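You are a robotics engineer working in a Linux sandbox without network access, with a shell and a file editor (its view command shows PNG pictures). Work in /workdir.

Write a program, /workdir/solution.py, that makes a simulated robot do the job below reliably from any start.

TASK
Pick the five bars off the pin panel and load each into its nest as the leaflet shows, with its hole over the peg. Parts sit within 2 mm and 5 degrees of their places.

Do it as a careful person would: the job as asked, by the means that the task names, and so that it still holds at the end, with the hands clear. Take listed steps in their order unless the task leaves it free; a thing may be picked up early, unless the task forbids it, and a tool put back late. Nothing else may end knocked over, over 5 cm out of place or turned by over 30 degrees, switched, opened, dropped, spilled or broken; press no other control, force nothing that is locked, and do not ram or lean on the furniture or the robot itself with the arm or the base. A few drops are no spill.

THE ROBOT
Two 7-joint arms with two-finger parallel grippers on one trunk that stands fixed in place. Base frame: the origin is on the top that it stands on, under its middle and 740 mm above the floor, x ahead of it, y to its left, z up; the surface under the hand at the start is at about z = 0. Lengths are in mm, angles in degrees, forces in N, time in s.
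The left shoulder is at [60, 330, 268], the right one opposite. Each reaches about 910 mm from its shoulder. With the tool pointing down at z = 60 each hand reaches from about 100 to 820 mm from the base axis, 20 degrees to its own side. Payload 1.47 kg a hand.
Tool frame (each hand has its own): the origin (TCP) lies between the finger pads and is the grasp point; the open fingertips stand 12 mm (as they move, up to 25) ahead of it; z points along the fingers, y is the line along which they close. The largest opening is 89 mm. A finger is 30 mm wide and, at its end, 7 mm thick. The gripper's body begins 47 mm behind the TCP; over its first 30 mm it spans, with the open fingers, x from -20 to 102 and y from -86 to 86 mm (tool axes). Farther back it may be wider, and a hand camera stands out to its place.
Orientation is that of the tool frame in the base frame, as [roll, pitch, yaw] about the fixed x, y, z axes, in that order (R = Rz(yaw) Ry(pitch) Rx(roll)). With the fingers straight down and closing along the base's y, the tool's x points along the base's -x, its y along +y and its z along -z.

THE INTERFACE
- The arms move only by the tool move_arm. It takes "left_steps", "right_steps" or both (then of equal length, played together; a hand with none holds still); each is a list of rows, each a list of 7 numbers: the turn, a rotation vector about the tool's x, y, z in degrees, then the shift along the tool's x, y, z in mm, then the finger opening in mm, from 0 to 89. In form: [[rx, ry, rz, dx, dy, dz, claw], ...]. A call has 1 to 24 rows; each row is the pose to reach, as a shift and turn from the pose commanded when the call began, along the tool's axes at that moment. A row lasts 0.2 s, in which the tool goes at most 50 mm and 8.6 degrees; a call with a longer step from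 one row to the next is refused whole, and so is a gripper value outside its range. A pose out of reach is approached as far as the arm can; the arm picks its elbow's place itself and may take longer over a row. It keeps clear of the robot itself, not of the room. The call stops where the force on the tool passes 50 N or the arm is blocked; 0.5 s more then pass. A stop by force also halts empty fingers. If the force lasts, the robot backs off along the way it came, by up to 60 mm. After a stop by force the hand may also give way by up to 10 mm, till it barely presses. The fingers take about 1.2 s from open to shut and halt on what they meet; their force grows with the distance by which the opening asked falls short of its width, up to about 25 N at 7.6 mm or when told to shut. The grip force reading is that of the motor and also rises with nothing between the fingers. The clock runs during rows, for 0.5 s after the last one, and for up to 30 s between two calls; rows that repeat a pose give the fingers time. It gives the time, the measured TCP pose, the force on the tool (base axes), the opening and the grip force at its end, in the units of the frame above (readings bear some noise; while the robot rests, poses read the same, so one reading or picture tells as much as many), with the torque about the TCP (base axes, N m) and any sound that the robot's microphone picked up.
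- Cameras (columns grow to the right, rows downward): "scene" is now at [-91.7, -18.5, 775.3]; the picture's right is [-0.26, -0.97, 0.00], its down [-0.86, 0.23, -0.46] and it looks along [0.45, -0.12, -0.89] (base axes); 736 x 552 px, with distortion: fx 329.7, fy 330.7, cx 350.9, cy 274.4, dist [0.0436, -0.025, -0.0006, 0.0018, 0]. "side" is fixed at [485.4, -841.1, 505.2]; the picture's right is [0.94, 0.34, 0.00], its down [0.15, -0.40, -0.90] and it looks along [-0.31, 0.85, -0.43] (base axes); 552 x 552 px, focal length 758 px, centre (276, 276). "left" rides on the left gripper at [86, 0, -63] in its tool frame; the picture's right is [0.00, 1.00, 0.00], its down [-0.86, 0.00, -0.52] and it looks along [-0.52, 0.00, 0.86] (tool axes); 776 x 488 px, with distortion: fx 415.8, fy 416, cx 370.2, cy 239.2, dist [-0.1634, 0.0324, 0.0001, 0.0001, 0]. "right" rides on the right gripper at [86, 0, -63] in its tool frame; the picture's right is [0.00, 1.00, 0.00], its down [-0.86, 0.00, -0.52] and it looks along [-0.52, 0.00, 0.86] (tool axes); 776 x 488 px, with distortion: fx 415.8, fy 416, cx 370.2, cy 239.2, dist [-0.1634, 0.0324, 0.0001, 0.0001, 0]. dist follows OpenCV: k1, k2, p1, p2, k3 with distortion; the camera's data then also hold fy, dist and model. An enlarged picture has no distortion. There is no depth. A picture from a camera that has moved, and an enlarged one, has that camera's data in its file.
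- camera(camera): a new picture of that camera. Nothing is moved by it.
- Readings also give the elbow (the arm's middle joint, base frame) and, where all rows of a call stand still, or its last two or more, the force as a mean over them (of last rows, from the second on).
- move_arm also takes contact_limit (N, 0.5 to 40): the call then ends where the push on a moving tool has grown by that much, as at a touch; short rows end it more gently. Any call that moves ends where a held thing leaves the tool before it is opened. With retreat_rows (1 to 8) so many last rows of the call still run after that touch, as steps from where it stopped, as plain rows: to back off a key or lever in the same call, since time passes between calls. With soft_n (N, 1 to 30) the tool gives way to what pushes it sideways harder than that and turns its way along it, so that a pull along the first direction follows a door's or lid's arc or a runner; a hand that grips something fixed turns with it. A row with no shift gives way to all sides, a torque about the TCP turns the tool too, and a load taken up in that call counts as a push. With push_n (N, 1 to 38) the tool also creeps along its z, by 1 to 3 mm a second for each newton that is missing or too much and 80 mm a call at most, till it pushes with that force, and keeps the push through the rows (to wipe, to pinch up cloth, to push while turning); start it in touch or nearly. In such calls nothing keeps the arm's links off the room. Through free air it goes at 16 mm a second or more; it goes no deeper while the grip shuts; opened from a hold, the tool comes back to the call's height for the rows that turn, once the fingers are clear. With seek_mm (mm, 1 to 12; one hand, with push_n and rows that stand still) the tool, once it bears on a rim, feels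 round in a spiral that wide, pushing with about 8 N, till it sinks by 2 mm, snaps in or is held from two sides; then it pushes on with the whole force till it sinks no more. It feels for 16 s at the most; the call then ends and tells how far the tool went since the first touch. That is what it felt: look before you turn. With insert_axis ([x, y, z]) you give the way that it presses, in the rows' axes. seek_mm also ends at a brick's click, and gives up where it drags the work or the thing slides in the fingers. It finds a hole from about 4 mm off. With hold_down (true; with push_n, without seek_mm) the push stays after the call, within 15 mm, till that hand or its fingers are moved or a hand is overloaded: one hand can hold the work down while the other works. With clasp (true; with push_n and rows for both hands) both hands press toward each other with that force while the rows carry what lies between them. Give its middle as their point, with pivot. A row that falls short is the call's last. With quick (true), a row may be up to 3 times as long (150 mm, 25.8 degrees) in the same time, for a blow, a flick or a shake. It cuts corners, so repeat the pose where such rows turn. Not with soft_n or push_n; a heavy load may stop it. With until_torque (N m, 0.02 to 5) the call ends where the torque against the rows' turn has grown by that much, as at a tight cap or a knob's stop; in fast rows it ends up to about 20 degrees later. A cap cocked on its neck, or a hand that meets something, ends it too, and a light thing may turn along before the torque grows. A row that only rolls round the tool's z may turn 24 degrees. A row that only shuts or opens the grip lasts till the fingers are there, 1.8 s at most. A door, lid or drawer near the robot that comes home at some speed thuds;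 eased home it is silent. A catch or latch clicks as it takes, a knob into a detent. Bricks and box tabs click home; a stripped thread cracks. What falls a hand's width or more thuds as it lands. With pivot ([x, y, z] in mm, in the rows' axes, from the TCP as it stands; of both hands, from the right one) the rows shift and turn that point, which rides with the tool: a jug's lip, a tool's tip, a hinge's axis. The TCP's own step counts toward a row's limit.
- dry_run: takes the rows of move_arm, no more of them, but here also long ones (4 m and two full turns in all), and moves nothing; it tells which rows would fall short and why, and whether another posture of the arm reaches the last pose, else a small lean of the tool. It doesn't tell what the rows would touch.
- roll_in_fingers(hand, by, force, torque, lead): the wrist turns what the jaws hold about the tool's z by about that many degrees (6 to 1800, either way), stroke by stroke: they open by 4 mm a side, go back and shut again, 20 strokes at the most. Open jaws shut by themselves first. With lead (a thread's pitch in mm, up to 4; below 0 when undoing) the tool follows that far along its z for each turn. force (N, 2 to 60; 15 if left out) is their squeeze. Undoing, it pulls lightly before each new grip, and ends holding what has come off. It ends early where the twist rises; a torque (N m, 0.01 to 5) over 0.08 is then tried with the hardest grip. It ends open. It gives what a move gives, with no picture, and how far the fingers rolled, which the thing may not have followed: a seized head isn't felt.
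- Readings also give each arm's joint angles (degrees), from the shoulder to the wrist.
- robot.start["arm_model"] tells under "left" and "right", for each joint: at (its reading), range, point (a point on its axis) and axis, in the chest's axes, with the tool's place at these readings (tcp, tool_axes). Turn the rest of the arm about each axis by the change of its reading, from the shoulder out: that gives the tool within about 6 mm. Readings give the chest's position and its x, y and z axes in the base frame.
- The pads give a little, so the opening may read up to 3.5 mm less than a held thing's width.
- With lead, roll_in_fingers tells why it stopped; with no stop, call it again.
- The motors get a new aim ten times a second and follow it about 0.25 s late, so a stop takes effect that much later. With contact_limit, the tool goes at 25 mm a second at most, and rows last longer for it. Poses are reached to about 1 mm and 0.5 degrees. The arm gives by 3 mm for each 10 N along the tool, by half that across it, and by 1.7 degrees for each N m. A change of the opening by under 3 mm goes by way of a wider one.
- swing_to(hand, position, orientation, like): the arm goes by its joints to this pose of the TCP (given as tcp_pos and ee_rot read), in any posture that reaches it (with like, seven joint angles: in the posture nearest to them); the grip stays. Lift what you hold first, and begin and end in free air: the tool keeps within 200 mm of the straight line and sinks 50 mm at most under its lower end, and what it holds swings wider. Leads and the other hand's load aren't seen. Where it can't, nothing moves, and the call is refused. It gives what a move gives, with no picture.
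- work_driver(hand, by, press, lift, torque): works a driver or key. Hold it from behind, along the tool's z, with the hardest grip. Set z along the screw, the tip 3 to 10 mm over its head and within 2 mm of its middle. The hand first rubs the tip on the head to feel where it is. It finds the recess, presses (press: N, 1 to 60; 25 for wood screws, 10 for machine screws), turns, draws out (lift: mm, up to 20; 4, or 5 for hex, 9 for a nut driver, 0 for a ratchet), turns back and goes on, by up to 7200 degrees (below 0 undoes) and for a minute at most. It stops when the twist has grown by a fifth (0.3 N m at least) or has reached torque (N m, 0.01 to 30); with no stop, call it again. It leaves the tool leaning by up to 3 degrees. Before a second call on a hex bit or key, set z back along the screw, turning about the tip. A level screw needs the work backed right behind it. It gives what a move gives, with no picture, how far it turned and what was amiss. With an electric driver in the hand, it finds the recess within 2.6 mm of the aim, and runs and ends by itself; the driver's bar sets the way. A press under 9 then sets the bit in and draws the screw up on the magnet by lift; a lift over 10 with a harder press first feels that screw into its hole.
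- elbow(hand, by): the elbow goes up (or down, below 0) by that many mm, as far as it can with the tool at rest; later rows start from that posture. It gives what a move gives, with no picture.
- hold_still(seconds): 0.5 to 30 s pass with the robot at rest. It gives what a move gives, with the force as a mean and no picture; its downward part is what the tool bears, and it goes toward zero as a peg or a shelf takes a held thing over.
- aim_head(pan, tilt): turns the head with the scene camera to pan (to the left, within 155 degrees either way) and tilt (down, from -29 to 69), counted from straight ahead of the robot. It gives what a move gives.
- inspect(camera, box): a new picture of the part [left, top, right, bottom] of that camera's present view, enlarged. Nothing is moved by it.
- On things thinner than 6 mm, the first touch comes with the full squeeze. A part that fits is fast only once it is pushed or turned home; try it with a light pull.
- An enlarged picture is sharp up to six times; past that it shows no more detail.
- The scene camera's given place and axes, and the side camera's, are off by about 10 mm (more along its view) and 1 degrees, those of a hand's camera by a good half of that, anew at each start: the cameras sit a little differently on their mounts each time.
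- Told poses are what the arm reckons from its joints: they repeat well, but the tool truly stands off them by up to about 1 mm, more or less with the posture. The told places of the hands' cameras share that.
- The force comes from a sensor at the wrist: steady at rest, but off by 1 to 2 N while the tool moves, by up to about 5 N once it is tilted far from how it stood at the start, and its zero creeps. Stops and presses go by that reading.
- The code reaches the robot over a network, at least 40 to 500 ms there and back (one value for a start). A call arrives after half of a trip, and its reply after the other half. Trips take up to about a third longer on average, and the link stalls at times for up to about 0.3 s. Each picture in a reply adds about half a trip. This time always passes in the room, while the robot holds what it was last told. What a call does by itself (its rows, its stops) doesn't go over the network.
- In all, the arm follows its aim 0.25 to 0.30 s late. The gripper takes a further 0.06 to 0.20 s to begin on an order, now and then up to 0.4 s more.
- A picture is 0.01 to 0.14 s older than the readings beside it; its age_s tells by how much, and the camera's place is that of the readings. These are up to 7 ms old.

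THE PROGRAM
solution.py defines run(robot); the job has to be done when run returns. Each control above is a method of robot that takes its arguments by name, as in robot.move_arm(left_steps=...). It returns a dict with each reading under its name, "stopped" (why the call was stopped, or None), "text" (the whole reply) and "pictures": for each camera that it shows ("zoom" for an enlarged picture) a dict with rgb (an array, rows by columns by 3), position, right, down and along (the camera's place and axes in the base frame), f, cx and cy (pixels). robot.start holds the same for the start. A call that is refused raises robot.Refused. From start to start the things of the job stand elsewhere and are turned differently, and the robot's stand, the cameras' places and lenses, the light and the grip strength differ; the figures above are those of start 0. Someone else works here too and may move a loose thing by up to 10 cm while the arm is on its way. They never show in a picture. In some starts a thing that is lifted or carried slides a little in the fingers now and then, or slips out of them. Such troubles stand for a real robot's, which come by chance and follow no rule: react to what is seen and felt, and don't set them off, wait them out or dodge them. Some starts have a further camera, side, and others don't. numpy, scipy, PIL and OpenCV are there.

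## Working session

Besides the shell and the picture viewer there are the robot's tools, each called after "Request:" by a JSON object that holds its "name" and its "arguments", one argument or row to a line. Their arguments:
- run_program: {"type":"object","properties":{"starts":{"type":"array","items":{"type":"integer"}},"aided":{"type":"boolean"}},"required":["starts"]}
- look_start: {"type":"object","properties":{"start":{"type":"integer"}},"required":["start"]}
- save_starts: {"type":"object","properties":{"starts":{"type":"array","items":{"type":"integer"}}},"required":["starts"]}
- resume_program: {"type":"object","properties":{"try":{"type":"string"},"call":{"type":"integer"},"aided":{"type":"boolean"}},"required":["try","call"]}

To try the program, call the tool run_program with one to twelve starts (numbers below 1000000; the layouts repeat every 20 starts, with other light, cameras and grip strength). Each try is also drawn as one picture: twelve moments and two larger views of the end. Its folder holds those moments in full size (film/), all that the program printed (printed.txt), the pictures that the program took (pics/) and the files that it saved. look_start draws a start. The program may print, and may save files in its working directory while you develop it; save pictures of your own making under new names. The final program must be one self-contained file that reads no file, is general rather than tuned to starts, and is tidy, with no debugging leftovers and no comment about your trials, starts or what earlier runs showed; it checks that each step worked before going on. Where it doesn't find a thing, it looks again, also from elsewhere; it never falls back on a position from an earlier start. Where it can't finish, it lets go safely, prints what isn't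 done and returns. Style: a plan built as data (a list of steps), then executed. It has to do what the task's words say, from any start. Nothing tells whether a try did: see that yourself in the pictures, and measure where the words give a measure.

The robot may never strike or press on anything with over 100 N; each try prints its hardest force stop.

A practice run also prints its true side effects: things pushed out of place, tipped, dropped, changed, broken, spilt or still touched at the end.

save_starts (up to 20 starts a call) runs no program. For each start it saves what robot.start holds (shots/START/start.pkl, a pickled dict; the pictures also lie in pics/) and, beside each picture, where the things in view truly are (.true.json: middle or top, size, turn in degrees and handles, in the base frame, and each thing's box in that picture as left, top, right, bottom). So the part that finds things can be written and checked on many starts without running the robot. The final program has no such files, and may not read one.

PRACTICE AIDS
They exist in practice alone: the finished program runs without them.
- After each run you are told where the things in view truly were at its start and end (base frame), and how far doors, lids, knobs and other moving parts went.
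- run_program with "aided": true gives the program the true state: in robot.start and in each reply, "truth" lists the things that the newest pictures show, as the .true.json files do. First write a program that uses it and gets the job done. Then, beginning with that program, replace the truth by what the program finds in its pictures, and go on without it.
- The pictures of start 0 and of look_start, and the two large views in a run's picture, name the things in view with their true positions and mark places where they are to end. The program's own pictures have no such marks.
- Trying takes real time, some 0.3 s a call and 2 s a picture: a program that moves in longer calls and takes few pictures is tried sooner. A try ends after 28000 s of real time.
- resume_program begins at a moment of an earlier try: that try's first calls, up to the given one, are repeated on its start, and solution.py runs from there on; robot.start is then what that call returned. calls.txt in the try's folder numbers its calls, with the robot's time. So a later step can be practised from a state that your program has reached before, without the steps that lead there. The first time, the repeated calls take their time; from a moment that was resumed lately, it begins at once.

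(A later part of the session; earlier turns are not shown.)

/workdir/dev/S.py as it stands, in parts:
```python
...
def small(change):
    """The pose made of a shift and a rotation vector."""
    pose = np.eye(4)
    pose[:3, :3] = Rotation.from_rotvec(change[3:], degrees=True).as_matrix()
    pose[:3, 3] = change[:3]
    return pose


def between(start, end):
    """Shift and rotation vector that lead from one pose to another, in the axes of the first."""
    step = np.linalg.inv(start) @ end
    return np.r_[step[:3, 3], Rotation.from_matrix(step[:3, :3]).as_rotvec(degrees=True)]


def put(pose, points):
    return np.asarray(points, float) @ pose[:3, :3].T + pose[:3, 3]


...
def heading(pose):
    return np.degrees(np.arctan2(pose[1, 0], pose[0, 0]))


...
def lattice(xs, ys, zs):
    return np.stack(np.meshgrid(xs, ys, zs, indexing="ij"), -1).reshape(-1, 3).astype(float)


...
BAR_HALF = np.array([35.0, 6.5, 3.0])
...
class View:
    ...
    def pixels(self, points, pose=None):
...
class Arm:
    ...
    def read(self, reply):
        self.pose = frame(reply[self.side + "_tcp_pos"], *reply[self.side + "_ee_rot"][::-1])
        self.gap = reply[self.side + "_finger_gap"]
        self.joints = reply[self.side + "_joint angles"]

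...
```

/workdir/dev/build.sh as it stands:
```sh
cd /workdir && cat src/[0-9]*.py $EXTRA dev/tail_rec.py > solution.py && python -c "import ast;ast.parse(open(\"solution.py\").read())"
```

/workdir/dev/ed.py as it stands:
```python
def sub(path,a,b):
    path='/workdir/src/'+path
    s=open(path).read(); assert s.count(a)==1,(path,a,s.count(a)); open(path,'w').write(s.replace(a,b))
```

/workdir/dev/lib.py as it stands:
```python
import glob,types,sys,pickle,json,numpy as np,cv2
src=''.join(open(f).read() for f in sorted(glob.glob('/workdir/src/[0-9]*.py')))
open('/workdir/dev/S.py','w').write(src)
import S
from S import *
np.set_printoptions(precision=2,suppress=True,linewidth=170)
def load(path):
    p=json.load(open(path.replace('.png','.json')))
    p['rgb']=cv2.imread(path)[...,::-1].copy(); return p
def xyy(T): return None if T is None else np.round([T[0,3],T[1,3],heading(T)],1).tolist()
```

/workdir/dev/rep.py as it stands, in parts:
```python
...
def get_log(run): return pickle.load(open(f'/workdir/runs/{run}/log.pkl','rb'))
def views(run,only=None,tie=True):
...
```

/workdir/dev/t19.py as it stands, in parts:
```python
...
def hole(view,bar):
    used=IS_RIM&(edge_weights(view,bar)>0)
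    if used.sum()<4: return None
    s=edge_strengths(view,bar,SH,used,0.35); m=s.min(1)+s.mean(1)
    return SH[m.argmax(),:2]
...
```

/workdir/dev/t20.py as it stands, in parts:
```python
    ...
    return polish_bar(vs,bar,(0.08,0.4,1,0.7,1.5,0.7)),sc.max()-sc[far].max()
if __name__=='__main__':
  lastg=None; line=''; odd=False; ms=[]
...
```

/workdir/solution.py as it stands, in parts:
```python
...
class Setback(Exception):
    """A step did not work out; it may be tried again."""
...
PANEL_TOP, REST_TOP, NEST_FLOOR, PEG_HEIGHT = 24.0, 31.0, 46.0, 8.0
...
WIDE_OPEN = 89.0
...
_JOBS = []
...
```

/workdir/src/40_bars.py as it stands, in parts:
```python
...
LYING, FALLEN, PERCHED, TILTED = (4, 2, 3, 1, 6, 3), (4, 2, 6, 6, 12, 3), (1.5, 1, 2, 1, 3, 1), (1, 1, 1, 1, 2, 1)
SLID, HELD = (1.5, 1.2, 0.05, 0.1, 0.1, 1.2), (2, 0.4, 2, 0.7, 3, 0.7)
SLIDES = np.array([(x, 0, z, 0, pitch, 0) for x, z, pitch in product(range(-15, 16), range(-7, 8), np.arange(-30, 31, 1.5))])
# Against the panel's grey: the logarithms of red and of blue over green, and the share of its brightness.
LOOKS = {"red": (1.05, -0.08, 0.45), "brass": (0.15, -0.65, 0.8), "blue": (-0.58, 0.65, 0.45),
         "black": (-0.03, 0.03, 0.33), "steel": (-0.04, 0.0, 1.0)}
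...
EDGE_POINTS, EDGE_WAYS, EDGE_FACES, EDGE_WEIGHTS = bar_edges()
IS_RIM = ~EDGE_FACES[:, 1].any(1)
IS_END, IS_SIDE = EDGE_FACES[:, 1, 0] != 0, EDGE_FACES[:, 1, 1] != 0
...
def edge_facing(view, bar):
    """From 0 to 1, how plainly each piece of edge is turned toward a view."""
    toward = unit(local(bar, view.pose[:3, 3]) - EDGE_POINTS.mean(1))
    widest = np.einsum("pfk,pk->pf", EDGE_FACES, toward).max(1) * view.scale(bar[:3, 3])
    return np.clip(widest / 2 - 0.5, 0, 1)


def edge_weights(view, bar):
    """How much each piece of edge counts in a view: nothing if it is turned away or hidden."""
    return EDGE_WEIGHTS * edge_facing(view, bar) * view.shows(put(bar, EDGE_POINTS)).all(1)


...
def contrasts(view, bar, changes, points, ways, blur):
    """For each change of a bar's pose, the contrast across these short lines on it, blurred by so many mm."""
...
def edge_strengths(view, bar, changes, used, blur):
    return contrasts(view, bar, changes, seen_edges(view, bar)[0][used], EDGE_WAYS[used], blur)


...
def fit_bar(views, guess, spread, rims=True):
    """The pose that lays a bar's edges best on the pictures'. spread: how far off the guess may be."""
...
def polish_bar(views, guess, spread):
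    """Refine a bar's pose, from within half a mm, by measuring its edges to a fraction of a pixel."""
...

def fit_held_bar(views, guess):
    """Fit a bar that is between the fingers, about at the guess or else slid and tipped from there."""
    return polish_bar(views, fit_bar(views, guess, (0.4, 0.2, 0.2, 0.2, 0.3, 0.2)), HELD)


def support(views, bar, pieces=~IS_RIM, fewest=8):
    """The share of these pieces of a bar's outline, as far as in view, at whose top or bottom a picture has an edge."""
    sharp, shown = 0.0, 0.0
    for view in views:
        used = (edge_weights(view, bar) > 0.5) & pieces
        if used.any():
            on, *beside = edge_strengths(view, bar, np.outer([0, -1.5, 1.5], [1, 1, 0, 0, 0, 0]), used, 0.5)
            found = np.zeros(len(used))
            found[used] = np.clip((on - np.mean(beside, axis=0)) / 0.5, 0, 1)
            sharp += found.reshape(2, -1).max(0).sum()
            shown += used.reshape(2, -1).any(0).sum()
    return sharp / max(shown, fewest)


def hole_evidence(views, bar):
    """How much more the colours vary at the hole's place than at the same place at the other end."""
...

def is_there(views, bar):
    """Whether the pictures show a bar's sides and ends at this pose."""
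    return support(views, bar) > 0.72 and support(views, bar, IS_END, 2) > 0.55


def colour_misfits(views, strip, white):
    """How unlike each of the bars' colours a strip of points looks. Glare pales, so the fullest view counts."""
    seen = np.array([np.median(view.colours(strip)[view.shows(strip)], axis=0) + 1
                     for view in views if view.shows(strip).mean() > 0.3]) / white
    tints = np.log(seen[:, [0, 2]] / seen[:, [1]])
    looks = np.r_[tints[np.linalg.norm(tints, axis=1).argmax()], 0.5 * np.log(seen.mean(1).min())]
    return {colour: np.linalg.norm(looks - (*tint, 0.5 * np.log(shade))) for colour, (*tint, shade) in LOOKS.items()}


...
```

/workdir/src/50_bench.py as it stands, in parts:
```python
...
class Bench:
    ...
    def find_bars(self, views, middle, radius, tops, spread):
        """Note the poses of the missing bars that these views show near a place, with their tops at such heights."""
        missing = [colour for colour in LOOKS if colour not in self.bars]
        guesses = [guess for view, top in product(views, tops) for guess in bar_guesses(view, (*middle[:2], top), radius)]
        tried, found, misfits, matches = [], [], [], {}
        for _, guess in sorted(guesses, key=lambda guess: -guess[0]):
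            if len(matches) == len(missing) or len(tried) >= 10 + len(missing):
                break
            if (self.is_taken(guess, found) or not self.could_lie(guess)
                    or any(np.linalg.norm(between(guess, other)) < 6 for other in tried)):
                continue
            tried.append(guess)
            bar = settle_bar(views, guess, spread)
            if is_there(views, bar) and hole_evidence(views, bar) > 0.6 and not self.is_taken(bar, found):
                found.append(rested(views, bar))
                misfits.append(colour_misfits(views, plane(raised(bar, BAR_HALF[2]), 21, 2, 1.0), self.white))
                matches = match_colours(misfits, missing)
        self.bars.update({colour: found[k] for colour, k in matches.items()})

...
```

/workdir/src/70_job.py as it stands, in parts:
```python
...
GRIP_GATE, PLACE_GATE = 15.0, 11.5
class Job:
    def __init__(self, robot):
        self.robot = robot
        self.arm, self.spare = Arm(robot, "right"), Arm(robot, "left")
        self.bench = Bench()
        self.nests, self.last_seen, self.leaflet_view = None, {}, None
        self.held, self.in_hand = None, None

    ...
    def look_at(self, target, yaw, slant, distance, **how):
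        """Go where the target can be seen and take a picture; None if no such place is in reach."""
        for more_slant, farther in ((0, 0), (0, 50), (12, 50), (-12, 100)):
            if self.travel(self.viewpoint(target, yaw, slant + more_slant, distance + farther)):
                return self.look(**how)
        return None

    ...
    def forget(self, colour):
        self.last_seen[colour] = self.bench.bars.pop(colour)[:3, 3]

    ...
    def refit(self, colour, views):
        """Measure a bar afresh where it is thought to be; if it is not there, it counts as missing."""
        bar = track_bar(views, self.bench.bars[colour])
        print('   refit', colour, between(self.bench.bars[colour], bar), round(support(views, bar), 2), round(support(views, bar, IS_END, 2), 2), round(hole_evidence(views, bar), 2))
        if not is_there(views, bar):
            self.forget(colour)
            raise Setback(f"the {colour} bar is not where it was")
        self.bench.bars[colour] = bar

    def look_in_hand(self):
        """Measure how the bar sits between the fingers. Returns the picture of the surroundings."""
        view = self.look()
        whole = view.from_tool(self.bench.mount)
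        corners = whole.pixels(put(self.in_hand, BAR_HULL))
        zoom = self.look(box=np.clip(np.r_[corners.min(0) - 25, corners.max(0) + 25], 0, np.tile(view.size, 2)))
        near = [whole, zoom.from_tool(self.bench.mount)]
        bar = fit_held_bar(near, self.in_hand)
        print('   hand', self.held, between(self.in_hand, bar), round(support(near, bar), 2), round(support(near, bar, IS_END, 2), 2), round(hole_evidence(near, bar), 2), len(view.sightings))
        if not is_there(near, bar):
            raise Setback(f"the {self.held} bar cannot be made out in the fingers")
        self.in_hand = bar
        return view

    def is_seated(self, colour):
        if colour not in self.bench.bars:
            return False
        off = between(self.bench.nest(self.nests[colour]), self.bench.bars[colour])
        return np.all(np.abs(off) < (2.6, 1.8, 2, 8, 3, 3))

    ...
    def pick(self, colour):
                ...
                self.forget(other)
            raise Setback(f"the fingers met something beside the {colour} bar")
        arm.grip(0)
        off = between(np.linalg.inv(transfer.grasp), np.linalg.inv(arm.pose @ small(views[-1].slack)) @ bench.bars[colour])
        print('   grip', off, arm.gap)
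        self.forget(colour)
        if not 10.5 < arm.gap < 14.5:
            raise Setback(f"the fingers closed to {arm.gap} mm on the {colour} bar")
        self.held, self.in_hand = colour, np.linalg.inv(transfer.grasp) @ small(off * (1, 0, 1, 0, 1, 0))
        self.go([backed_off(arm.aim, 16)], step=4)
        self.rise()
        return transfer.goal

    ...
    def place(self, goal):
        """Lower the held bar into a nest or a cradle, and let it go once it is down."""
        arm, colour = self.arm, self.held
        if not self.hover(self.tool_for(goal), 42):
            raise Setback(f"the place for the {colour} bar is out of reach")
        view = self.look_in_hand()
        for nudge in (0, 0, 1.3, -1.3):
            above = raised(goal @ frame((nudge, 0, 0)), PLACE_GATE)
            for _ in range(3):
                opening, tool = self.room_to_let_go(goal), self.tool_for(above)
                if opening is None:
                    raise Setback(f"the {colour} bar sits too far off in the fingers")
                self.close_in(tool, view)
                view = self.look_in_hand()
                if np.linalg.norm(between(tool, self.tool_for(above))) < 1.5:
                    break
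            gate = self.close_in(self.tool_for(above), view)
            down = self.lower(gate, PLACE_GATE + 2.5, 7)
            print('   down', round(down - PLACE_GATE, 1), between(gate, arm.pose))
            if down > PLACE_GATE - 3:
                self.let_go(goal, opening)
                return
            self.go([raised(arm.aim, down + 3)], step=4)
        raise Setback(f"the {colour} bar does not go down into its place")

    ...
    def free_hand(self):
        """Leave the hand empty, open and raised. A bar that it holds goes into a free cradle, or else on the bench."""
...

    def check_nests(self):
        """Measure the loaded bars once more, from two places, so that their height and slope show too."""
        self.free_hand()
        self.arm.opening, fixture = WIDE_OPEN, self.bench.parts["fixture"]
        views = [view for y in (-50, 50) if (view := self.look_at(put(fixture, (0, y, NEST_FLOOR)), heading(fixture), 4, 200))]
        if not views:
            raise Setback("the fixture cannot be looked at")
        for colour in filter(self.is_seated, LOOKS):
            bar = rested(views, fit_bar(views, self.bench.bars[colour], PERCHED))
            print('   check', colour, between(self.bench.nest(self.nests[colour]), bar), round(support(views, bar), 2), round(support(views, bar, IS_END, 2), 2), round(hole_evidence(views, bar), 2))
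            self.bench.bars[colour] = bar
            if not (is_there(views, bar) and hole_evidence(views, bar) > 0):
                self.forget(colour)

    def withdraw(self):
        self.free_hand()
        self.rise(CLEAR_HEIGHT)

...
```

```bash
cd /workdir/dev && python - <<'EOF'
from ed import sub
s=open('/workdir/src/40_bars.py').read()
a=s.index('def fit_held_bar('); b=s.index('def support(')
s=s[:a]+'''def fit_held_bar(views, gripped, last):
    """Fit a bar between the fingers, where it can only have sunk and tipped since it was gripped.

    Its ends and hole should lie on edges, no edge should cross its top, and it most likely sits as it last did.
    """
    moved = np.linalg.norm((SLIDES - between(gripped, last))[:, [2, 4]] / (1, 2), axis=1)
    scores = -1.5 * np.clip(moved - 0.5, 0, 1) - 0.3 * moved
    for view in views:
        weight = EDGE_WEIGHTS * edge_facing(view, gripped) * ~IS_SIDE
        scores += np.minimum(edge_strengths(view, gripped, SLIDES, weight > 0, 0.35), 2) @ weight[weight > 0]
        scores -= 2.6 * contrasts(view, gripped, SLIDES, PLAIN_TOP, np.array([0, 1, 0]), 0.4).max(1)
    return polish_bar(views, fit_bar(views, gripped @ small(SLIDES[scores.argmax()]), HELD), 1.5 * np.array(HELD))


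'''+s[b:]
open('/workdir/src/40_bars.py','w').write(s)
sub('40_bars.py','''SLID, HELD = (1.5, 1.2, 0.05, 0.1, 0.1, 1.2), (2, 0.4, 2, 0.7, 3, 0.7)
SLIDES = np.array([(x, 0, z, 0, pitch, 0) for x, z, pitch in product(range(-15, 16), range(-7, 8), np.arange(-30, 31, 1.5))])
''','''SLID, HELD = (1.5, 1.2, 0.05, 0.1, 0.1, 1.2), (0.06, 0.3, 0.4, 0.5, 0.6, 0.4)
SLIDES = np.array([(0, 0, -sunk, 0, pitch, 0) for sunk, pitch in product(np.arange(-2, 10, 0.5), range(-20, 21))])
PLAIN_TOP = lattice(np.arange(-32.5, 21, 1.5), np.linspace(-3.6, 3.6, 4), [BAR_HALF[2]]).reshape(-1, 4, 3)
''')
sub('70_job.py','corners.min(0) - 25, corners.max(0) + 25','corners.min(0) - 35, corners.max(0) + 35')
sub('70_job.py','fit_held_bar(near, self.in_hand)','fit_held_bar(near, self.gripped, self.in_hand)')
sub('70_job.py',"print('   hand', self.held, between(self.in_hand, bar)","print('   hand', self.held, between(self.gripped, bar)")
sub('70_job.py','self.held, self.in_hand = None, None','self.held, self.gripped, self.in_hand = None, None, None')
sub('70_job.py','''        self.held, self.in_hand = colour, np.linalg.inv(transfer.grasp) @ small(off * (1, 0, 1, 0, 1, 0))
''','''        self.held, self.gripped = colour, np.linalg.inv(transfer.grasp) @ small(off * (1, 0, 1, 0, 1, 0))
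        self.in_hand = self.gripped
''')
EOF
cat > det.py <<'EOF'
from rep import *
def detections(run):
    log=get_log(run); had={}; cams=[]; out=[]; held=None
    for k,(n,kw,o) in enumerate(log):
        if isinstance(o,str) or 'bench' not in o: continue
        bars=o['bench']['bars']
        for c,b in bars.items():
            if c not in had and held!=c and k>45: out.append((k,c,b,cams[-2:]))
        had=bars; held=o['bench']['held']
        if n=='camera': cams.append(k)
    return out
def show(v,bar,R=90,sc=2,g=0.7):
    c=np.rint(v.pixels(bar[:3,3])).astype(int); off=c-R
    im=cv2.getRectSubPix(v.rgb,(2*R+1,2*R+1),tuple(map(float,c)))[...,::-1]
    im=cv2.resize((255*(im/255)**g).astype(np.uint8),None,fx=sc,fy=sc,interpolation=cv2.INTER_CUBIC)
    for p in (v.pixels(put(bar,EDGE_POINTS[edge_weights(v,bar)>0].reshape(-1,3)))-off+0.5)*sc-0.5: cv2.circle(im,tuple(np.rint(p).astype(int)),0,(0,255,0),-1)
    return im
if __name__=='__main__':
    run=sys.argv[1]; D=detections(run); b,vs,log=views(run,{k for d in D for k in d[3]}); ims=[]
    for k,c,bar,ks in D:
        vv=[vs[j] for j in ks if j in vs]
        print(k,c,bar[:3,3],np.degrees(np.arcsin(bar[2,:2])),round(heading(bar)),'sup %.2f %.2f %.2f hole %.1f'%(support(vv,bar),support(vv,bar,IS_SIDE),support(vv,bar,~IS_SIDE),hole_evidence(vv,bar)))
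        ims.append(np.vstack([show(v,bar,80,1.5) for v in vv]))
    ims=ims[-7:]
    cv2.imwrite('a.png',np.hstack(ims))
EOF
python det.py 013_start22
```

```text
334 black [ 372.74 -357.88   52.65] [-7.55  9.1 ] 45 sup 0.73 0.67 0.65 hole 2.2
353 black [ 366.31 -360.62   42.88] [-7.74  3.94] 47 sup 0.85 0.84 0.74 hole 2.1
404 black [157.46   5.58   3.02] [ 0.01 -0.02] 44 sup 0.85 0.88 0.88 hole 2.2
419 black [157.42   5.58   2.99] [ 0.02 -0.01] 44 sup 0.87 0.86 0.94 hole 2.1
472 black [ 372.75 -357.99   52.85] [-7.05 10.38] 45 sup 0.72 0.69 0.66 hole 2.2
518 black [160.06  -8.17   2.99] [-0.06  0.01] -136 sup 0.89 0.85 0.99 hole 2.4
529 black [159.99  -8.24   2.99] [-0.05  0.01] -135 sup 0.85 0.82 0.98 hole 2.4
540 black [160.    -8.24   3.  ] [-0.06  0.01] -136 sup 0.85 0.82 0.97 hole 2.4
551 black [159.97  -8.29   2.99] [-0.05  0.01] -136 sup 0.89 0.88 0.96 hole 2.3
581 black [ 305.52 -291.     34.01] [0.08 0.04] -135 sup 0.72 0.84 0.44 hole 0.5
597 black [ 308.7  -315.86   40.59] [-23.3   -1.28] -137 sup 0.71 0.66 0.77 hole 1.2
```

View /workdir/dev/a.png

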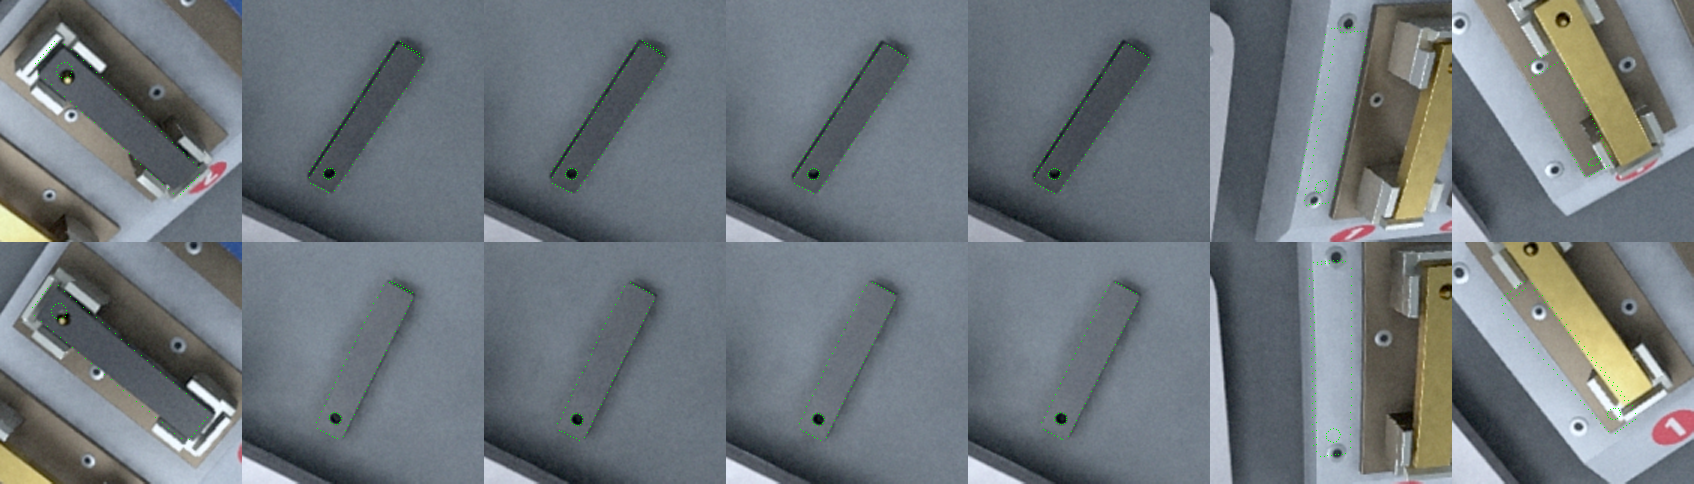

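```bash
cd /workdir/dev && python - <<'EOF'
from ed import sub
s=open('/workdir/src/40_bars.py').read()
a=s.index('def is_there('); b=s.index('def colour_misfits(')
s=s[:a]+'''def hole_miss(views, bar):
    """How far from the hole's place the plainest ring lies, in the worst of the views that show the place."""
    misses = []
    for view in views:
        used = IS_RIM & (edge_weights(view, bar) > 0)
        if used.sum() == 4:
            quarters = edge_strengths(view, bar, AROUND, used, 0.35)
            misses.append(np.linalg.norm(AROUND[(quarters.min(1) + quarters.mean(1)).argmax()]))
    return max(misses, default=np.inf)


def is_there(views, bar):
    """Whether the pictures show a bar's sides at this pose, and enough of its ends and hole."""
    return support(views, bar, IS_SIDE) > 0.58 and support(views, bar, ~IS_SIDE, 2) > 0.4


'''+s[b:]
open('/workdir/src/40_bars.py','w').write(s)
sub('40_bars.py','''PLAIN_TOP = ''','''AROUND = np.pad(lattice(np.arange(-5, 5.1, 0.25), np.arange(-3, 3.1, 0.25), [0]), ((0, 0), (0, 3)))
PLAIN_TOP = ''')
sub('50_bench.py','if is_there(views, bar) and hole_evidence(views, bar) > 0.6 and','if support(views, bar) > 0.7 and hole_evidence(views, bar) > 0.6 and hole_miss(views, bar) < 1.5 and')
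s=open('/workdir/src/70_job.py').read()
a=s.index('    def check_nests('); b=s.index('    def withdraw(')
s=s[:a]+'''    def check_nests(self):
        """See from two places that each loaded bar is still in its nest, with its hole round the peg."""
        self.free_hand()
        self.arm.opening, fixture = WIDE_OPEN, self.bench.parts["fixture"]
        views = [view for y in (-40, 40) if (view := self.look_at(put(fixture, (0, y, NEST_FLOOR)), heading(fixture), 14, 200))]
        if not views:
            raise Setback("the fixture cannot be looked at")
        for colour in filter(self.is_seated, LOOKS):
            nest = self.bench.nest(self.nests[colour])
            print('   check', colour, round(hole_miss(views, nest), 2), round(support(views, self.bench.bars[colour], IS_SIDE), 2), round(support(views, nest, IS_SIDE), 2))
            if hole_miss(views, nest) > 2 or support(views, self.bench.bars[colour], IS_SIDE) < 0.5:
                self.forget(colour)

'''+s[b:]
open('/workdir/src/70_job.py','w').write(s)
sub('70_job.py',"round(support(views, bar), 2), round(support(views, bar, IS_END, 2), 2), round(hole_evidence(views, bar), 2))\n        if not is_there(views","round(support(views, bar, IS_SIDE), 2), round(support(views, bar, ~IS_SIDE, 2), 2), round(hole_miss(views, bar), 2))\n        if not is_there(views")
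sub('70_job.py',"round(support(near, bar), 2), round(support(near, bar, IS_END, 2), 2), round(hole_evidence(near, bar), 2)","round(support(near, bar, IS_SIDE), 2), round(support(near, bar, ~IS_SIDE, 2), 2)")
sub('70_job.py','if down > PLACE_GATE - 3:','if down > PLACE_GATE - 3.2:')
sub('70_job.py','(2.6, 1.8, 2, 8, 3, 3)','(3, 1.8, 2, 8, 3, 3)')
EOF
cat > drop.py <<'EOF'


# ---- dev: deliberate drops
DROPS_PER_BAR = 2
class _Dropper:
    def __init__(s, r):
        s._r = r; s.start = r.start; s.Refused = r.Refused; s.left = None; s.count = {}
        s.rng = np.random.default_rng(int(abs(r.start['right_tcp_pos'][0] * 1000 + r.start['pictures']['scene']['rgb'].sum())))
    def __getattr__(s, n): return getattr(s._r, n)
    def move_arm(s, **kw):
        job = _JOBS[0]; c = job.held
        if not c or 'right_steps' not in kw: s.left = None; return s._r.move_arm(**kw)
        if s.left is None: s.left = int(s.rng.uniform(3, 62)) if s.count.get(c, 0) < DROPS_PER_BAR else 10 ** 6
        rows = kw['right_steps']
        if s.left >= len(rows) or 'contact_limit' in kw: s.left = max(0, s.left - len(rows)); return s._r.move_arm(**kw)
        k = s.left; s.left = None; s.count[c] = s.count.get(c, 0) + 1
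        s._r.move_arm(right_steps=rows[:k] + [r[:6] + [19] for r in rows[k:k + 3]])
        o = dict(s._r.move_arm(right_steps=[[0] * 7]))
        print('DROP', c, o['right_tcp_pos']); o['stopped'] = 'dropped on purpose'
        return o
_run0 = run
def run(robot): _run0(_Dropper(robot))
EOF
cd .. && EXTRA=dev/drop.py sh dev/build.sh && tail -5 solution.py
```

```text
    np.set_printoptions(precision=2, suppress=True, linewidth=170)
    try: _run(r)
    finally:
        r.log.append(('end', {}, r._pack({})))
        _pk.dump(r.log, open('log.pkl', 'wb'))
```

Request:
{"name": "run_program", "arguments": {
  "starts": [40,41,46,43,53,44],
  "aided": true
}}

```text
start 40: the program ran to its end; ended at 5983 s after 3096 calls; force stops 0; side effects: none; picture: runs/014_start40/film.png
truly, at the start (base frame, mm): drilled brass bar middle [209.0, 98.0, 27.0], turned 87.0 degrees; drilled black bar middle [205.0, 195.0, 34.0], turned -90.0 degrees; drilled blue bar middle [205.0, -45.0, 34.0], turned -90.0 degrees; drilled steel bar middle [205.0, 135.0, 34.0], turned 90.0 degrees; drilled red bar middle [201.0, 37.0, 27.0], turned 90.0 degrees; leaflet middle [521.0, -167.0, 133.0], turned -96.0 degrees
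truly, at the end (base frame, mm): drilled brass bar middle [220.0, 92.0, 27.0], turned -180.0 degrees; drilled black bar middle [310.0, -45.0, 3.0], turned 90.0 degrees; drilled blue bar middle [210.0, -184.0, 31.0], turned 90.0 degrees; drilled steel bar middle [195.0, -349.0, 35.0], turned -44.0 degrees; drilled red bar middle [342.0, -8.0, 7.0], turned -163.0 degrees; leaflet middle [530.0, -167.0, 133.0], turned -97.0 degrees
 22.0 to [ 207.09 -215.52   49.13]
   refit black [-0.31 -0.07  0.01  0.   -0.06  0.06] 1.0 1.0 0.25
   refit black [-0.01  0.04 -0.03 -0.    0.02 -0.04] 0.96 1.0 0.25
the fingers met something beside the black bar; trying again
  pick black z 3.0 tip [ 0.   0.  -0.5] lean -6 22.0 to [ 207.09 -215.52   49.13]
   refit black [-0.23 -0.    0.01 -0.   -0.08  0.03] 0.99 1.0 0.0
   refit black [-0.01  0.   -0.03 -0.    0.05 -0.03] 0.95 1.0 0.0
the fingers met something beside the black bar; trying again
  pick black z 3.0 tip [ 0.   0.  -0.5] lean -6 22.0 to [ 207.09 -215.52   49.13]
   refit black [-0.25 -0.09  0.02 -0.   -0.1   0.01] 1.0 1.0 0.25
   refit black [-0.02  0.04 -0.02 -0.01  0.01 -0.  ] 0.96 1.0 0.25
the fingers met something beside the black bar; trying again
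  pick black z 3.0 tip [ 0.   0.  -0.5] lean -6 22.0 to [ 207.09 -215.52   49.13]
   refit black [-0.13 -0.02  0.02 -0.   -0.08  0.1 ] 1.0 1.0 0.25
   refit black [ 0.01  0.04  0.03 -0.01 -0.14 -0.07] 0.95 1.0 0.25
the fingers met something beside the black bar; trying again
  pick black z 3.0 tip [ 0.   0.  -0.5] lean -6 22.0 to [ 207.09 -215.52   49.13]
   refit black [-0.11 -0.06  0.02 -0.   -0.08  0.03] 1.0 1.0 0.25
   refit black [ 0.03  0.07  0.03 -0.01 -0.14 -0.06] 0.94 1.0 0.25
the fingers met something beside the black bar; trying again
  pick black z 3.0 tip [ 0.   0.  -0.5] lean -6 22.0 to [ 207.09 -215.52   49.13]
   refit black [-0.17 -0.08  0.01  0.   -0.03 -0.  ] 1.0 1.0 0.35
   refit black [-0.05  0.02 -0.01 -0.   -0.04 -0.02] 0.92 1.0 0.25
the fingers met something beside the black bar; trying again
could not load the black bar into nest 2: it failed too often
   [dry 2566] (row 13: joint 1 at its end ; short by 18.0 mm and 2.0 degrees; another posture of the a
the red bar is not to be seen; trying again
the red bar is not to be seen; trying again
the red bar is not to be seen; trying again
the red bar is not to be seen; trying again
the red bar is not to be seen; trying again
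   [dry 2914] (row 13: joint 1 at its end ; short by 18.0 mm and 1.0 degrees; another posture of the a
the red bar is not to be seen; trying again
the red bar is not to be seen; trying again
the red bar is not to be seen; trying again
could not load the red bar into nest 5: it failed too often
NOT DONE: the steel bar is not in its nest
NOT DONE: the blue bar is not in its nest
NOT DONE: the brass bar is not in its nest
NOT DONE: the black bar is not in its nest
NOT DONE: the red bar is not in its nest

start 41: the program ran to its end; ended at 7513 s after 3710 calls; force stops 0; side effects: none; picture: runs/014_start41/film.png
truly, at the start (base frame, mm): drilled brass bar middle [161.0, -158.0, 34.0], turned 135.0 degrees; drilled black bar middle [102.0, -79.0, 27.0], turned -43.0 degrees; drilled blue bar middle [247.0, -240.0, 34.0], turned -45.0 degrees; drilled steel bar middle [120.0, -113.0, 34.0], turned 135.0 degrees; drilled red bar middle [222.0, -212.0, 27.0], turned 136.0 degrees; leaflet middle [427.0, -114.0, 133.0], turned -49.0 degrees
truly, at the end (base frame, mm): drilled brass bar middle [308.0, -267.0, 24.0], turned 45.0 degrees; drilled black bar middle [370.0, -358.0, 49.0], turned -44.0 degrees; drilled blue bar middle [251.0, -436.0, 3.0], turned -45.0 degrees; drilled steel bar middle [123.0, -123.0, 34.0], turned 109.0 degrees; drilled red bar middle [220.0, -198.0, 27.0], turned 96.0 degrees; leaflet middle [436.0, -107.0, 133.0], turned -49.0 degrees
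othing moved
the black bar is not to be seen; trying again
   [refused] swing_to it found no way there; nothing moved
the black bar is not to be seen; trying again
   [refused] swing_to it found no way there; nothing moved
the black bar is not to be seen; trying again
   [refused] swing_to it found no way there; nothing moved
the black bar is not to be seen; trying again
  pick black z 35.5 tip [ 0.   0.  -4.5] lean -3 22.0 to [ 369.95 -358.74   48.84]
   refit black [-0.42  0.29  0.01  0.01  0.01  0.06] 0.83 0.91 0.79
   refit black [-0.05  0.1   0.03  0.03  0.    0.  ] 0.83 0.8 1.0
   grip [ 0.45  0.02 -0.16 -0.03 -0.02  0.15] 14.0
   hand black [ 0.05 -0.72 -0.35  0.95 -0.24 -0.76] 0.75 0.78 15
   hand black [ 0.03 -0.76 -0.53  0.78 -0.89 -0.75] 1.0 0.78 13
   down -3.2 [-0.7  -1.89  8.05  0.2  -0.01  0.28]
   refit black [ 0.11  0.07  0.02 -0.   -0.1   1.3 ] 0.74 1.0 0.25
   check black 0.71 0.78 0.85
could not load the steel bar into nest 4: the fingers have no room at the steel bar
could not load the red bar into nest 5: the fingers have no room at the red bar
could not load the blue bar into nest 3: the fingers have no room at the blue bar
the brass bar is not to be seen; trying again
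the brass bar is not to be seen; trying again
the brass bar is not to be seen; trying again
the brass bar is not to be seen; trying again
the brass bar is not to be seen; trying again
the brass bar is not to be seen; trying again
the brass bar is not to be seen; trying again
the brass bar is not to be seen; trying again
could not load the brass bar into nest 1: it failed too often
   check black 0.56 0.75 0.83
could not load the steel bar into nest 4: the fingers have no room at the steel bar
could not load the red bar into nest 5: the fingers have no room at the red bar
could not load the blue bar into nest 3: the fingers have no room at the blue bar
the brass bar is not to be seen; trying again
the brass bar is not to be seen; trying again
the brass bar is not to be seen; trying again
the brass bar is not to be seen; trying again
the brass bar is not to be seen; trying again
the brass bar is not to be seen; trying again
the brass bar is not to be seen; trying again
the brass bar is not to be seen; trying again
could not load the brass bar into nest 1: it failed too often
   check black 0.56 0.79 0.86
NOT DONE: the steel bar is not in its nest
NOT DONE: the red bar is not in its nest
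NOT DONE: the blue bar is not in its nest
NOT DONE: the brass bar is not in its nest

start 46: the program ran to its end; ended at 2359 s after 1725 calls; force stops 0; side effects: none; picture: runs/014_start46/film.png
truly, at the start (base frame, mm): drilled brass bar middle [193.0, -4.0, 27.0], turned 77.0 degrees; drilled black bar middle [190.0, 97.0, 33.0], turned -85.0 degrees; drilled blue bar middle [205.0, -145.0, 34.0], turned -90.0 degrees; drilled steel bar middle [205.0, 35.0, 34.0], turned 90.0 degrees; drilled red bar middle [213.0, -53.0, 27.0], turned 92.0 degrees; leaflet middle [500.0, -296.0, 133.0], turned -75.0 degrees
truly, at the end (base frame, mm): drilled brass bar middle [240.0, 2.0, 27.0], turned -133.0 degrees; drilled black bar middle [165.0, -194.0, 3.0], turned -89.0 degrees; drilled blue bar middle [325.0, -25.0, 3.0], turned -90.0 degrees; drilled steel bar middle [195.0, -209.0, 3.0], turned 92.0 degrees; drilled red bar middle [214.0, -505.0, 35.0], turned 29.0 degrees; leaflet middle [500.0, -296.0, 133.0], turned -75.0 degrees
9  34.  ]
   refit blue [ 0.28  0.38  0.   -0.   -0.03 -0.03] 1.0 1.0 0.25
   refit blue [ 0.01  0.04  0.02  0.   -0.06  0.01] 1.0 1.0 0.25
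   grip [-0.12 -0.17  0.13  0.06 -0.21 -0.08] 13.2
   hand blue [ 0.06  0.24 -0.3   0.21  0.02 -0.09] 0.5 1.0 8
the blue bar cannot be made out in the fingers; trying again
   hand blue [ 0.07  0.24 -0.31  0.17  0.01 -0.11] 0.5 1.0 8
  pick blue z 3.0 tip [ 0.  0. -2.] lean 0 22.0 to [204.84 -24.99  34.  ]
   refit blue [-0.23  0.51  0.01 -0.   -0.06 -0.03] 1.0 1.0 0.0
   refit blue [ 0.19 -0.15  0.04 -0.   -0.01  0.06] 1.0 1.0 0.35
   grip [ 0.44 -0.1   0.16 -0.14 -0.21 -0.04] 12.9
   hand blue [ 0.15  0.22 -0.09 -0.29  0.25 -0.13] 0.5 1.0 8
the blue bar cannot be made out in the fingers; trying again
   hand blue [ 0.15  0.21 -0.09 -0.29  0.25 -0.14] 0.5 1.0 8
  pick blue z 3.0 tip [ 0.  0. -2.] lean 0 22.0 to [204.84 -24.99  34.  ]
   refit blue [-0.    0.37  0.01  0.   -0.08 -0.03] 1.0 1.0 0.25
   refit blue [ 0.05  0.06  0.02  0.01 -0.03  0.01] 1.0 1.0 0.25
   grip [-0.18  0.26 -0.06 -0.03 -0.04 -0.14] 12.9
   hand blue [ 0.19  0.21  0.05 -0.07  0.29 -0.13] 0.5 1.0 8
the blue bar cannot be made out in the fingers; trying again
   hand blue [ 0.19  0.22  0.06 -0.03  0.29 -0.12] 0.5 1.0 8
  pick blue z 3.0 tip [ 0.  0. -2.] lean 0 22.0 to [204.84 -24.99  34.  ]
   refit blue [-0.03  0.47  0.    0.   -0.05 -0.  ] 1.0 1.0 0.25
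   refit blue [-0.05 -0.12 -0.01 -0.   -0.02  0.03] 1.0 1.0 0.5
   grip [-0.32  0.19 -0.51 -0.04  0.01 -0.05] 12.9
   hand blue [ 0.2   0.2   0.15 -0.3   0.21 -0.16] 0.5 1.0 8
the blue bar cannot be made out in the fingers; trying again
   hand blue [ 0.19  0.2   0.16 -0.29  0.22 -0.14] 0.5 1.0 8
  pick blue z 3.0 tip [ 0.  0. -2.] lean 0 22.0 to [204.84 -24.99  34.  ]
   refit blue [ 0.12  0.48  0.   -0.   -0.05  0.03] 1.0 1.0 0.25
   refit blue [ 0.04 -0.18  0.01 -0.   -0.03  0.04] 1.0 1.0 0.35
   grip [-0.19 -0.1   0.24  0.15  0.1   0.06] 13.2
   hand blue [ 0.1   0.21 -0.17  0.15  0.13 -0.25] 0.5 1.0 8
the blue bar cannot be made out in the fingers; trying again
could not load the blue bar into nest 3: it failed too often
   hand blue [ 0.09  0.24 -0.16  0.19  0.13 -0.16] 0.5 1.0 8
   [dry 1718] (row 2: joint 1, 7 at its end ; short by 2.0 mm and 3.0 degrees; another posture of the 
NOT DONE: the red bar is not in its nest
NOT DONE: the brass bar is not in its nest
NOT DONE: the black bar is not in its nest
NOT DONE: the steel bar is not in its nest
NOT DONE: the blue bar is not in its nest

start 43: the program ran to its end; ended at 839 s after 654 calls; force stops 0; side effects: none; picture: runs/014_start43/film.png
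truly, at the start (base frame, mm): drilled brass bar middle [168.0, -182.0, 27.0], turned 125.0 degrees; drilled black bar middle [78.0, -71.0, 34.0], turned -45.0 degrees; drilled blue bar middle [255.0, -232.0, 34.0], turned -44.0 degrees; drilled steel bar middle [102.0, -94.0, 27.0], turned 131.0 degrees; drilled red bar middle [210.0, -222.0, 27.0], turned 141.0 degrees; leaflet middle [410.0, -121.0, 133.0], turned -50.0 degrees
truly, at the end (base frame, mm): drilled brass bar middle [195.0, -191.0, 27.0], turned -132.0 degrees; drilled black bar middle [186.0, -57.0, 3.0], turned 137.0 degrees; drilled blue bar middle [414.0, -398.0, 35.0], turned -143.0 degrees; drilled steel bar middle [132.0, -143.0, 27.0], turned 45.0 degrees; drilled red bar middle [208.0, -86.0, 3.0], turned 160.0 degrees; leaflet middle [418.0, -112.0, 133.0], turned -52.0 degrees
0.02] 1.0 0.9 0.5
   refit red [ 0.09  0.    0.02  0.01  0.03 -0.  ] 1.0 0.83 0.5
the red bar has shifted; trying again
  pick red z 3.0 tip [-1.5  0.  -2. ] lean 0 22.0 to [ 497.   -486.03   48.94]
   refit red [-0.18  0.13 -0.01  0.01  0.08  0.01] 1.0 0.94 0.25
   refit red [ 0.07 -0.18  0.   -0.    0.04 -0.04] 1.0 0.88 0.35
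   grip [-0.24 -0.41 -0.69 -0.07  0.22  0.02] 12.9
DROP red [212.9, -84.4, 111.7]
the red bar has left the fingers; trying again
could not load the red bar into nest 5: the fingers have no room at the red bar
  pick brass z 26.9 tip [-7.5  0.  -0.5] lean 6 18.0 to [ 201.53 -201.65   33.98]
   refit brass [-0.12  0.13  0.   -0.01 -0.09 -0.01] 1.0 1.0 0.25
   refit brass [-0.05 -0.07 -0.03 -0.01 -0.07  0.01] 1.0 1.0 0.25
   grip [ 0.02 -0.27 -0.23 -0.36  0.08 -0.11] 12.9
   hand brass [ 0.    0.24 -0.26 -0.46 -0.04 -0.13] 0.0 1.0 10
the brass bar cannot be made out in the fingers; trying again
DROP brass [208.9, -195.0, 100.5]
could not load the brass bar into nest 1: the fingers have no room at the brass bar
could not load the blue bar into nest 3: the fingers have no room at the blue bar
could not load the black bar into nest 2: the fingers have no room at the black bar
could not load the steel bar into nest 4: the fingers have no room at the steel bar
could not load the brass bar into nest 1: the fingers have no room at the brass bar
could not load the red bar into nest 5: the fingers have no room at the red bar
could not load the blue bar into nest 3: the fingers have no room at the blue bar
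could not load the black bar into nest 2: the fingers have no room at the black bar
could not load the steel bar into nest 4: the fingers have no room at the steel bar
could not load the brass bar into nest 1: the fingers have no room at the brass bar
could not load the red bar into nest 5: the fingers have no room at the red bar
could not load the blue bar into nest 3: the fingers have no room at the blue bar
could not load the black bar into nest 2: the fingers have no room at the black bar
could not load the steel bar into nest 4: the fingers have no room at the steel bar
could not load the brass bar into nest 1: the fingers have no room at the brass bar
could not load the red bar into nest 5: the fingers have no room at the red bar
NOT DONE: the blue bar is not in its nest
NOT DONE: the black bar is not in its nest
NOT DONE: the steel bar is not in its nest
NOT DONE: the brass bar is not in its nest
NOT DONE: the red bar is not in its nest

start 53: the program ran to its end; ended at 5158 s after 2726 calls; force stops 0; side effects: none; picture: runs/014_start53/film.png
truly, at the start (base frame, mm): drilled brass bar middle [198.0, -120.0, 34.0], turned 135.0 degrees; drilled black bar middle [113.0, -35.0, 34.0], turned -45.0 degrees; drilled blue bar middle [267.0, -190.0, 27.0], turned -44.0 degrees; drilled steel bar middle [161.0, -101.0, 27.0], turned 139.0 degrees; drilled red bar middle [240.0, -163.0, 34.0], turned 135.0 degrees; leaflet middle [436.0, -33.0, 133.0], turned -59.0 degrees
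truly, at the end (base frame, mm): drilled brass bar middle [196.0, -120.0, 31.0], turned -88.0 degrees; drilled black bar middle [154.0, -77.0, 31.0], turned -102.0 degrees; drilled blue bar middle [318.0, -255.0, 3.0], turned -44.0 degrees; drilled steel bar middle [161.0, -101.0, 27.0], turned 139.0 degrees; drilled red bar middle [507.0, -427.0, 33.0], turned -45.0 degrees; leaflet middle [436.0, -33.0, 133.0], turned -59.0 degrees
eel bar
could not load the red bar into nest 5: the fingers have no room at the red bar
could not load the black bar into nest 2: the fingers have no room at the black bar
could not load the steel bar into nest 4: the fingers have no room at the steel bar
could not load the blue bar into nest 3: the fingers have no room at the blue bar
the brass bar is not to be seen; trying again
the brass bar is not to be seen; trying again
the brass bar is not to be seen; trying again
the brass bar is not to be seen; trying again
the brass bar is not to be seen; trying again
the brass bar is not to be seen; trying again
the brass bar is not to be seen; trying again
the brass bar is not to be seen; trying again
could not load the brass bar into nest 1: it failed too often
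could not load the red bar into nest 5: the fingers have no room at the red bar
could not load the black bar into nest 2: the fingers have no room at the black bar
could not load the steel bar into nest 4: the fingers have no room at the steel bar
could not load the blue bar into nest 3: the fingers have no room at the blue bar
the brass bar is not to be seen; trying again
the brass bar is not to be seen; trying again
the brass bar is not to be seen; trying again
the brass bar is not to be seen; trying again
the brass bar is not to be seen; trying again
the brass bar is not to be seen; trying again
the brass bar is not to be seen; trying again
the brass bar is not to be seen; trying again
could not load the brass bar into nest 1: it failed too often
could not load the red bar into nest 5: the fingers have no room at the red bar
could not load the black bar into nest 2: the fingers have no room at the black bar
could not load the steel bar into nest 4: the fingers have no room at the steel bar
could not load the blue bar into nest 3: the fingers have no room at the blue bar
the brass bar is not to be seen; trying again
the brass bar is not to be seen; trying again
the brass bar is not to be seen; trying again
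the brass bar is not to be seen; trying again
the brass bar is not to be seen; trying again
the brass bar is not to be seen; trying again
the brass bar is not to be seen; trying again
the brass bar is not to be seen; trying again
could not load the brass bar into nest 1: it failed too often
NOT DONE: the red bar is not in its nest
NOT DONE: the black bar is not in its nest
NOT DONE: the steel bar is not in its nest
NOT DONE: the blue bar is not in its nest
NOT DONE: the brass bar is not in its nest

start 44: the program ran to its end; ended at 7050 s after 4607 calls; force stops 0; side effects: none; picture: runs/014_start44/film.png
truly, at the start (base frame, mm): drilled brass bar middle [205.0, 75.0, 34.0], turned 90.0 degrees; drilled black bar middle [212.0, 169.0, 27.0], turned -84.0 degrees; drilled blue bar middle [196.0, -19.0, 27.0], turned -95.0 degrees; drilled steel bar middle [205.0, 135.0, 34.0], turned 90.0 degrees; drilled red bar middle [205.0, 36.0, 27.0], turned 91.0 degrees; leaflet middle [489.0, -142.0, 133.0], turned -102.0 degrees
truly, at the end (base frame, mm): drilled brass bar middle [208.0, -155.0, 49.0], turned -90.0 degrees; drilled black bar middle [209.0, 23.0, 35.0], turned 0.0 degrees; drilled blue bar middle [210.0, -45.0, 40.0], turned -90.0 degrees; drilled steel bar middle [321.0, -46.0, 3.0], turned -90.0 degrees; drilled red bar middle [210.0, -45.0, 34.0], turned -90.0 degrees; leaflet middle [489.0, -142.0, 133.0], turned -102.0 degrees
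0 mm and 1.0 degrees; no clear posture reaches the last pose from her
   [dry 4349] (row 9: the arm is stretched; short by 9.0 mm and 1.0 degrees; no clear posture reaches the last pose from her
the arm fell short; trying again
   [dry 4390] (row 7: the arm is stretched; short by 28.0 mm and 2.0 degrees; no clear posture reaches the last pose from he
   [dry 4391] (row 7: the arm is stretched; short by 28.0 mm and 2.0 degrees; no clear posture reaches the last pose from he
   [refused] swing_to it found no way there; nothing moved
   [dry 4395] (row 4: the arm is stretched; short by 15.0 mm and 1.0 degrees; no clear posture reaches the last pose from he
   [dry 4396] (row 4: the arm is stretched; short by 15.0 mm and 1.0 degrees; no clear posture reaches the last pose from he
   [refused] swing_to it found no way there; nothing moved
   [dry 4400] (row 2: the arm is stretched; short by 4.0 mm and 0.0 degrees; no clear posture reaches the last pose from her
   [dry 4401] (row 2: the arm is stretched; short by 4.0 mm and 0.0 degrees; no clear posture reaches the last pose from her
   [refused] swing_to it found no way there; nothing moved
   [dry 4405] (row 7: the arm is stretched; short by 15.0 mm and 1.0 degrees; no clear posture reaches the last pose from he
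   [dry 4406] (row 7: the arm is stretched; short by 15.0 mm and 1.0 degrees; no clear posture reaches the last pose from he
   [refused] swing_to it found no way there; nothing moved
   [dry 4413] (row 9: the arm is stretched; short by 13.0 mm and 1.0 degrees; no clear posture reaches the last pose from he
   [dry 4414] (row 9: the arm is stretched; short by 13.0 mm and 1.0 degrees; no clear posture reaches the last pose from he
the arm fell short; trying again
could not load the red bar into nest 5: it failed too often
  pick black z 27.8 tip [-4.5  0.  -0.5] lean 0 22.0 to [204.69  15.06  34.  ]
   [dry 4417] (row 1: the arm is stretched; short by 1.0 mm and 3.0 degrees; another posture of the arm reaches the last pos
   refit black [-1.3  -0.11 -0.    0.   -0.02 -0.05] 0.5 0.39 0.79
the black bar is not where it was; trying again
the black bar is not to be seen; trying again
the black bar is not to be seen; trying again
could not load the black bar into nest 2: the fingers have no room at the black bar
   check brass 1.03 1.0 0.99
NOT DONE: the blue bar is not in its nest
NOT DONE: the black bar is not in its nest
NOT DONE: the steel bar is not in its nest
NOT DONE: the red bar is not in its nest
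```

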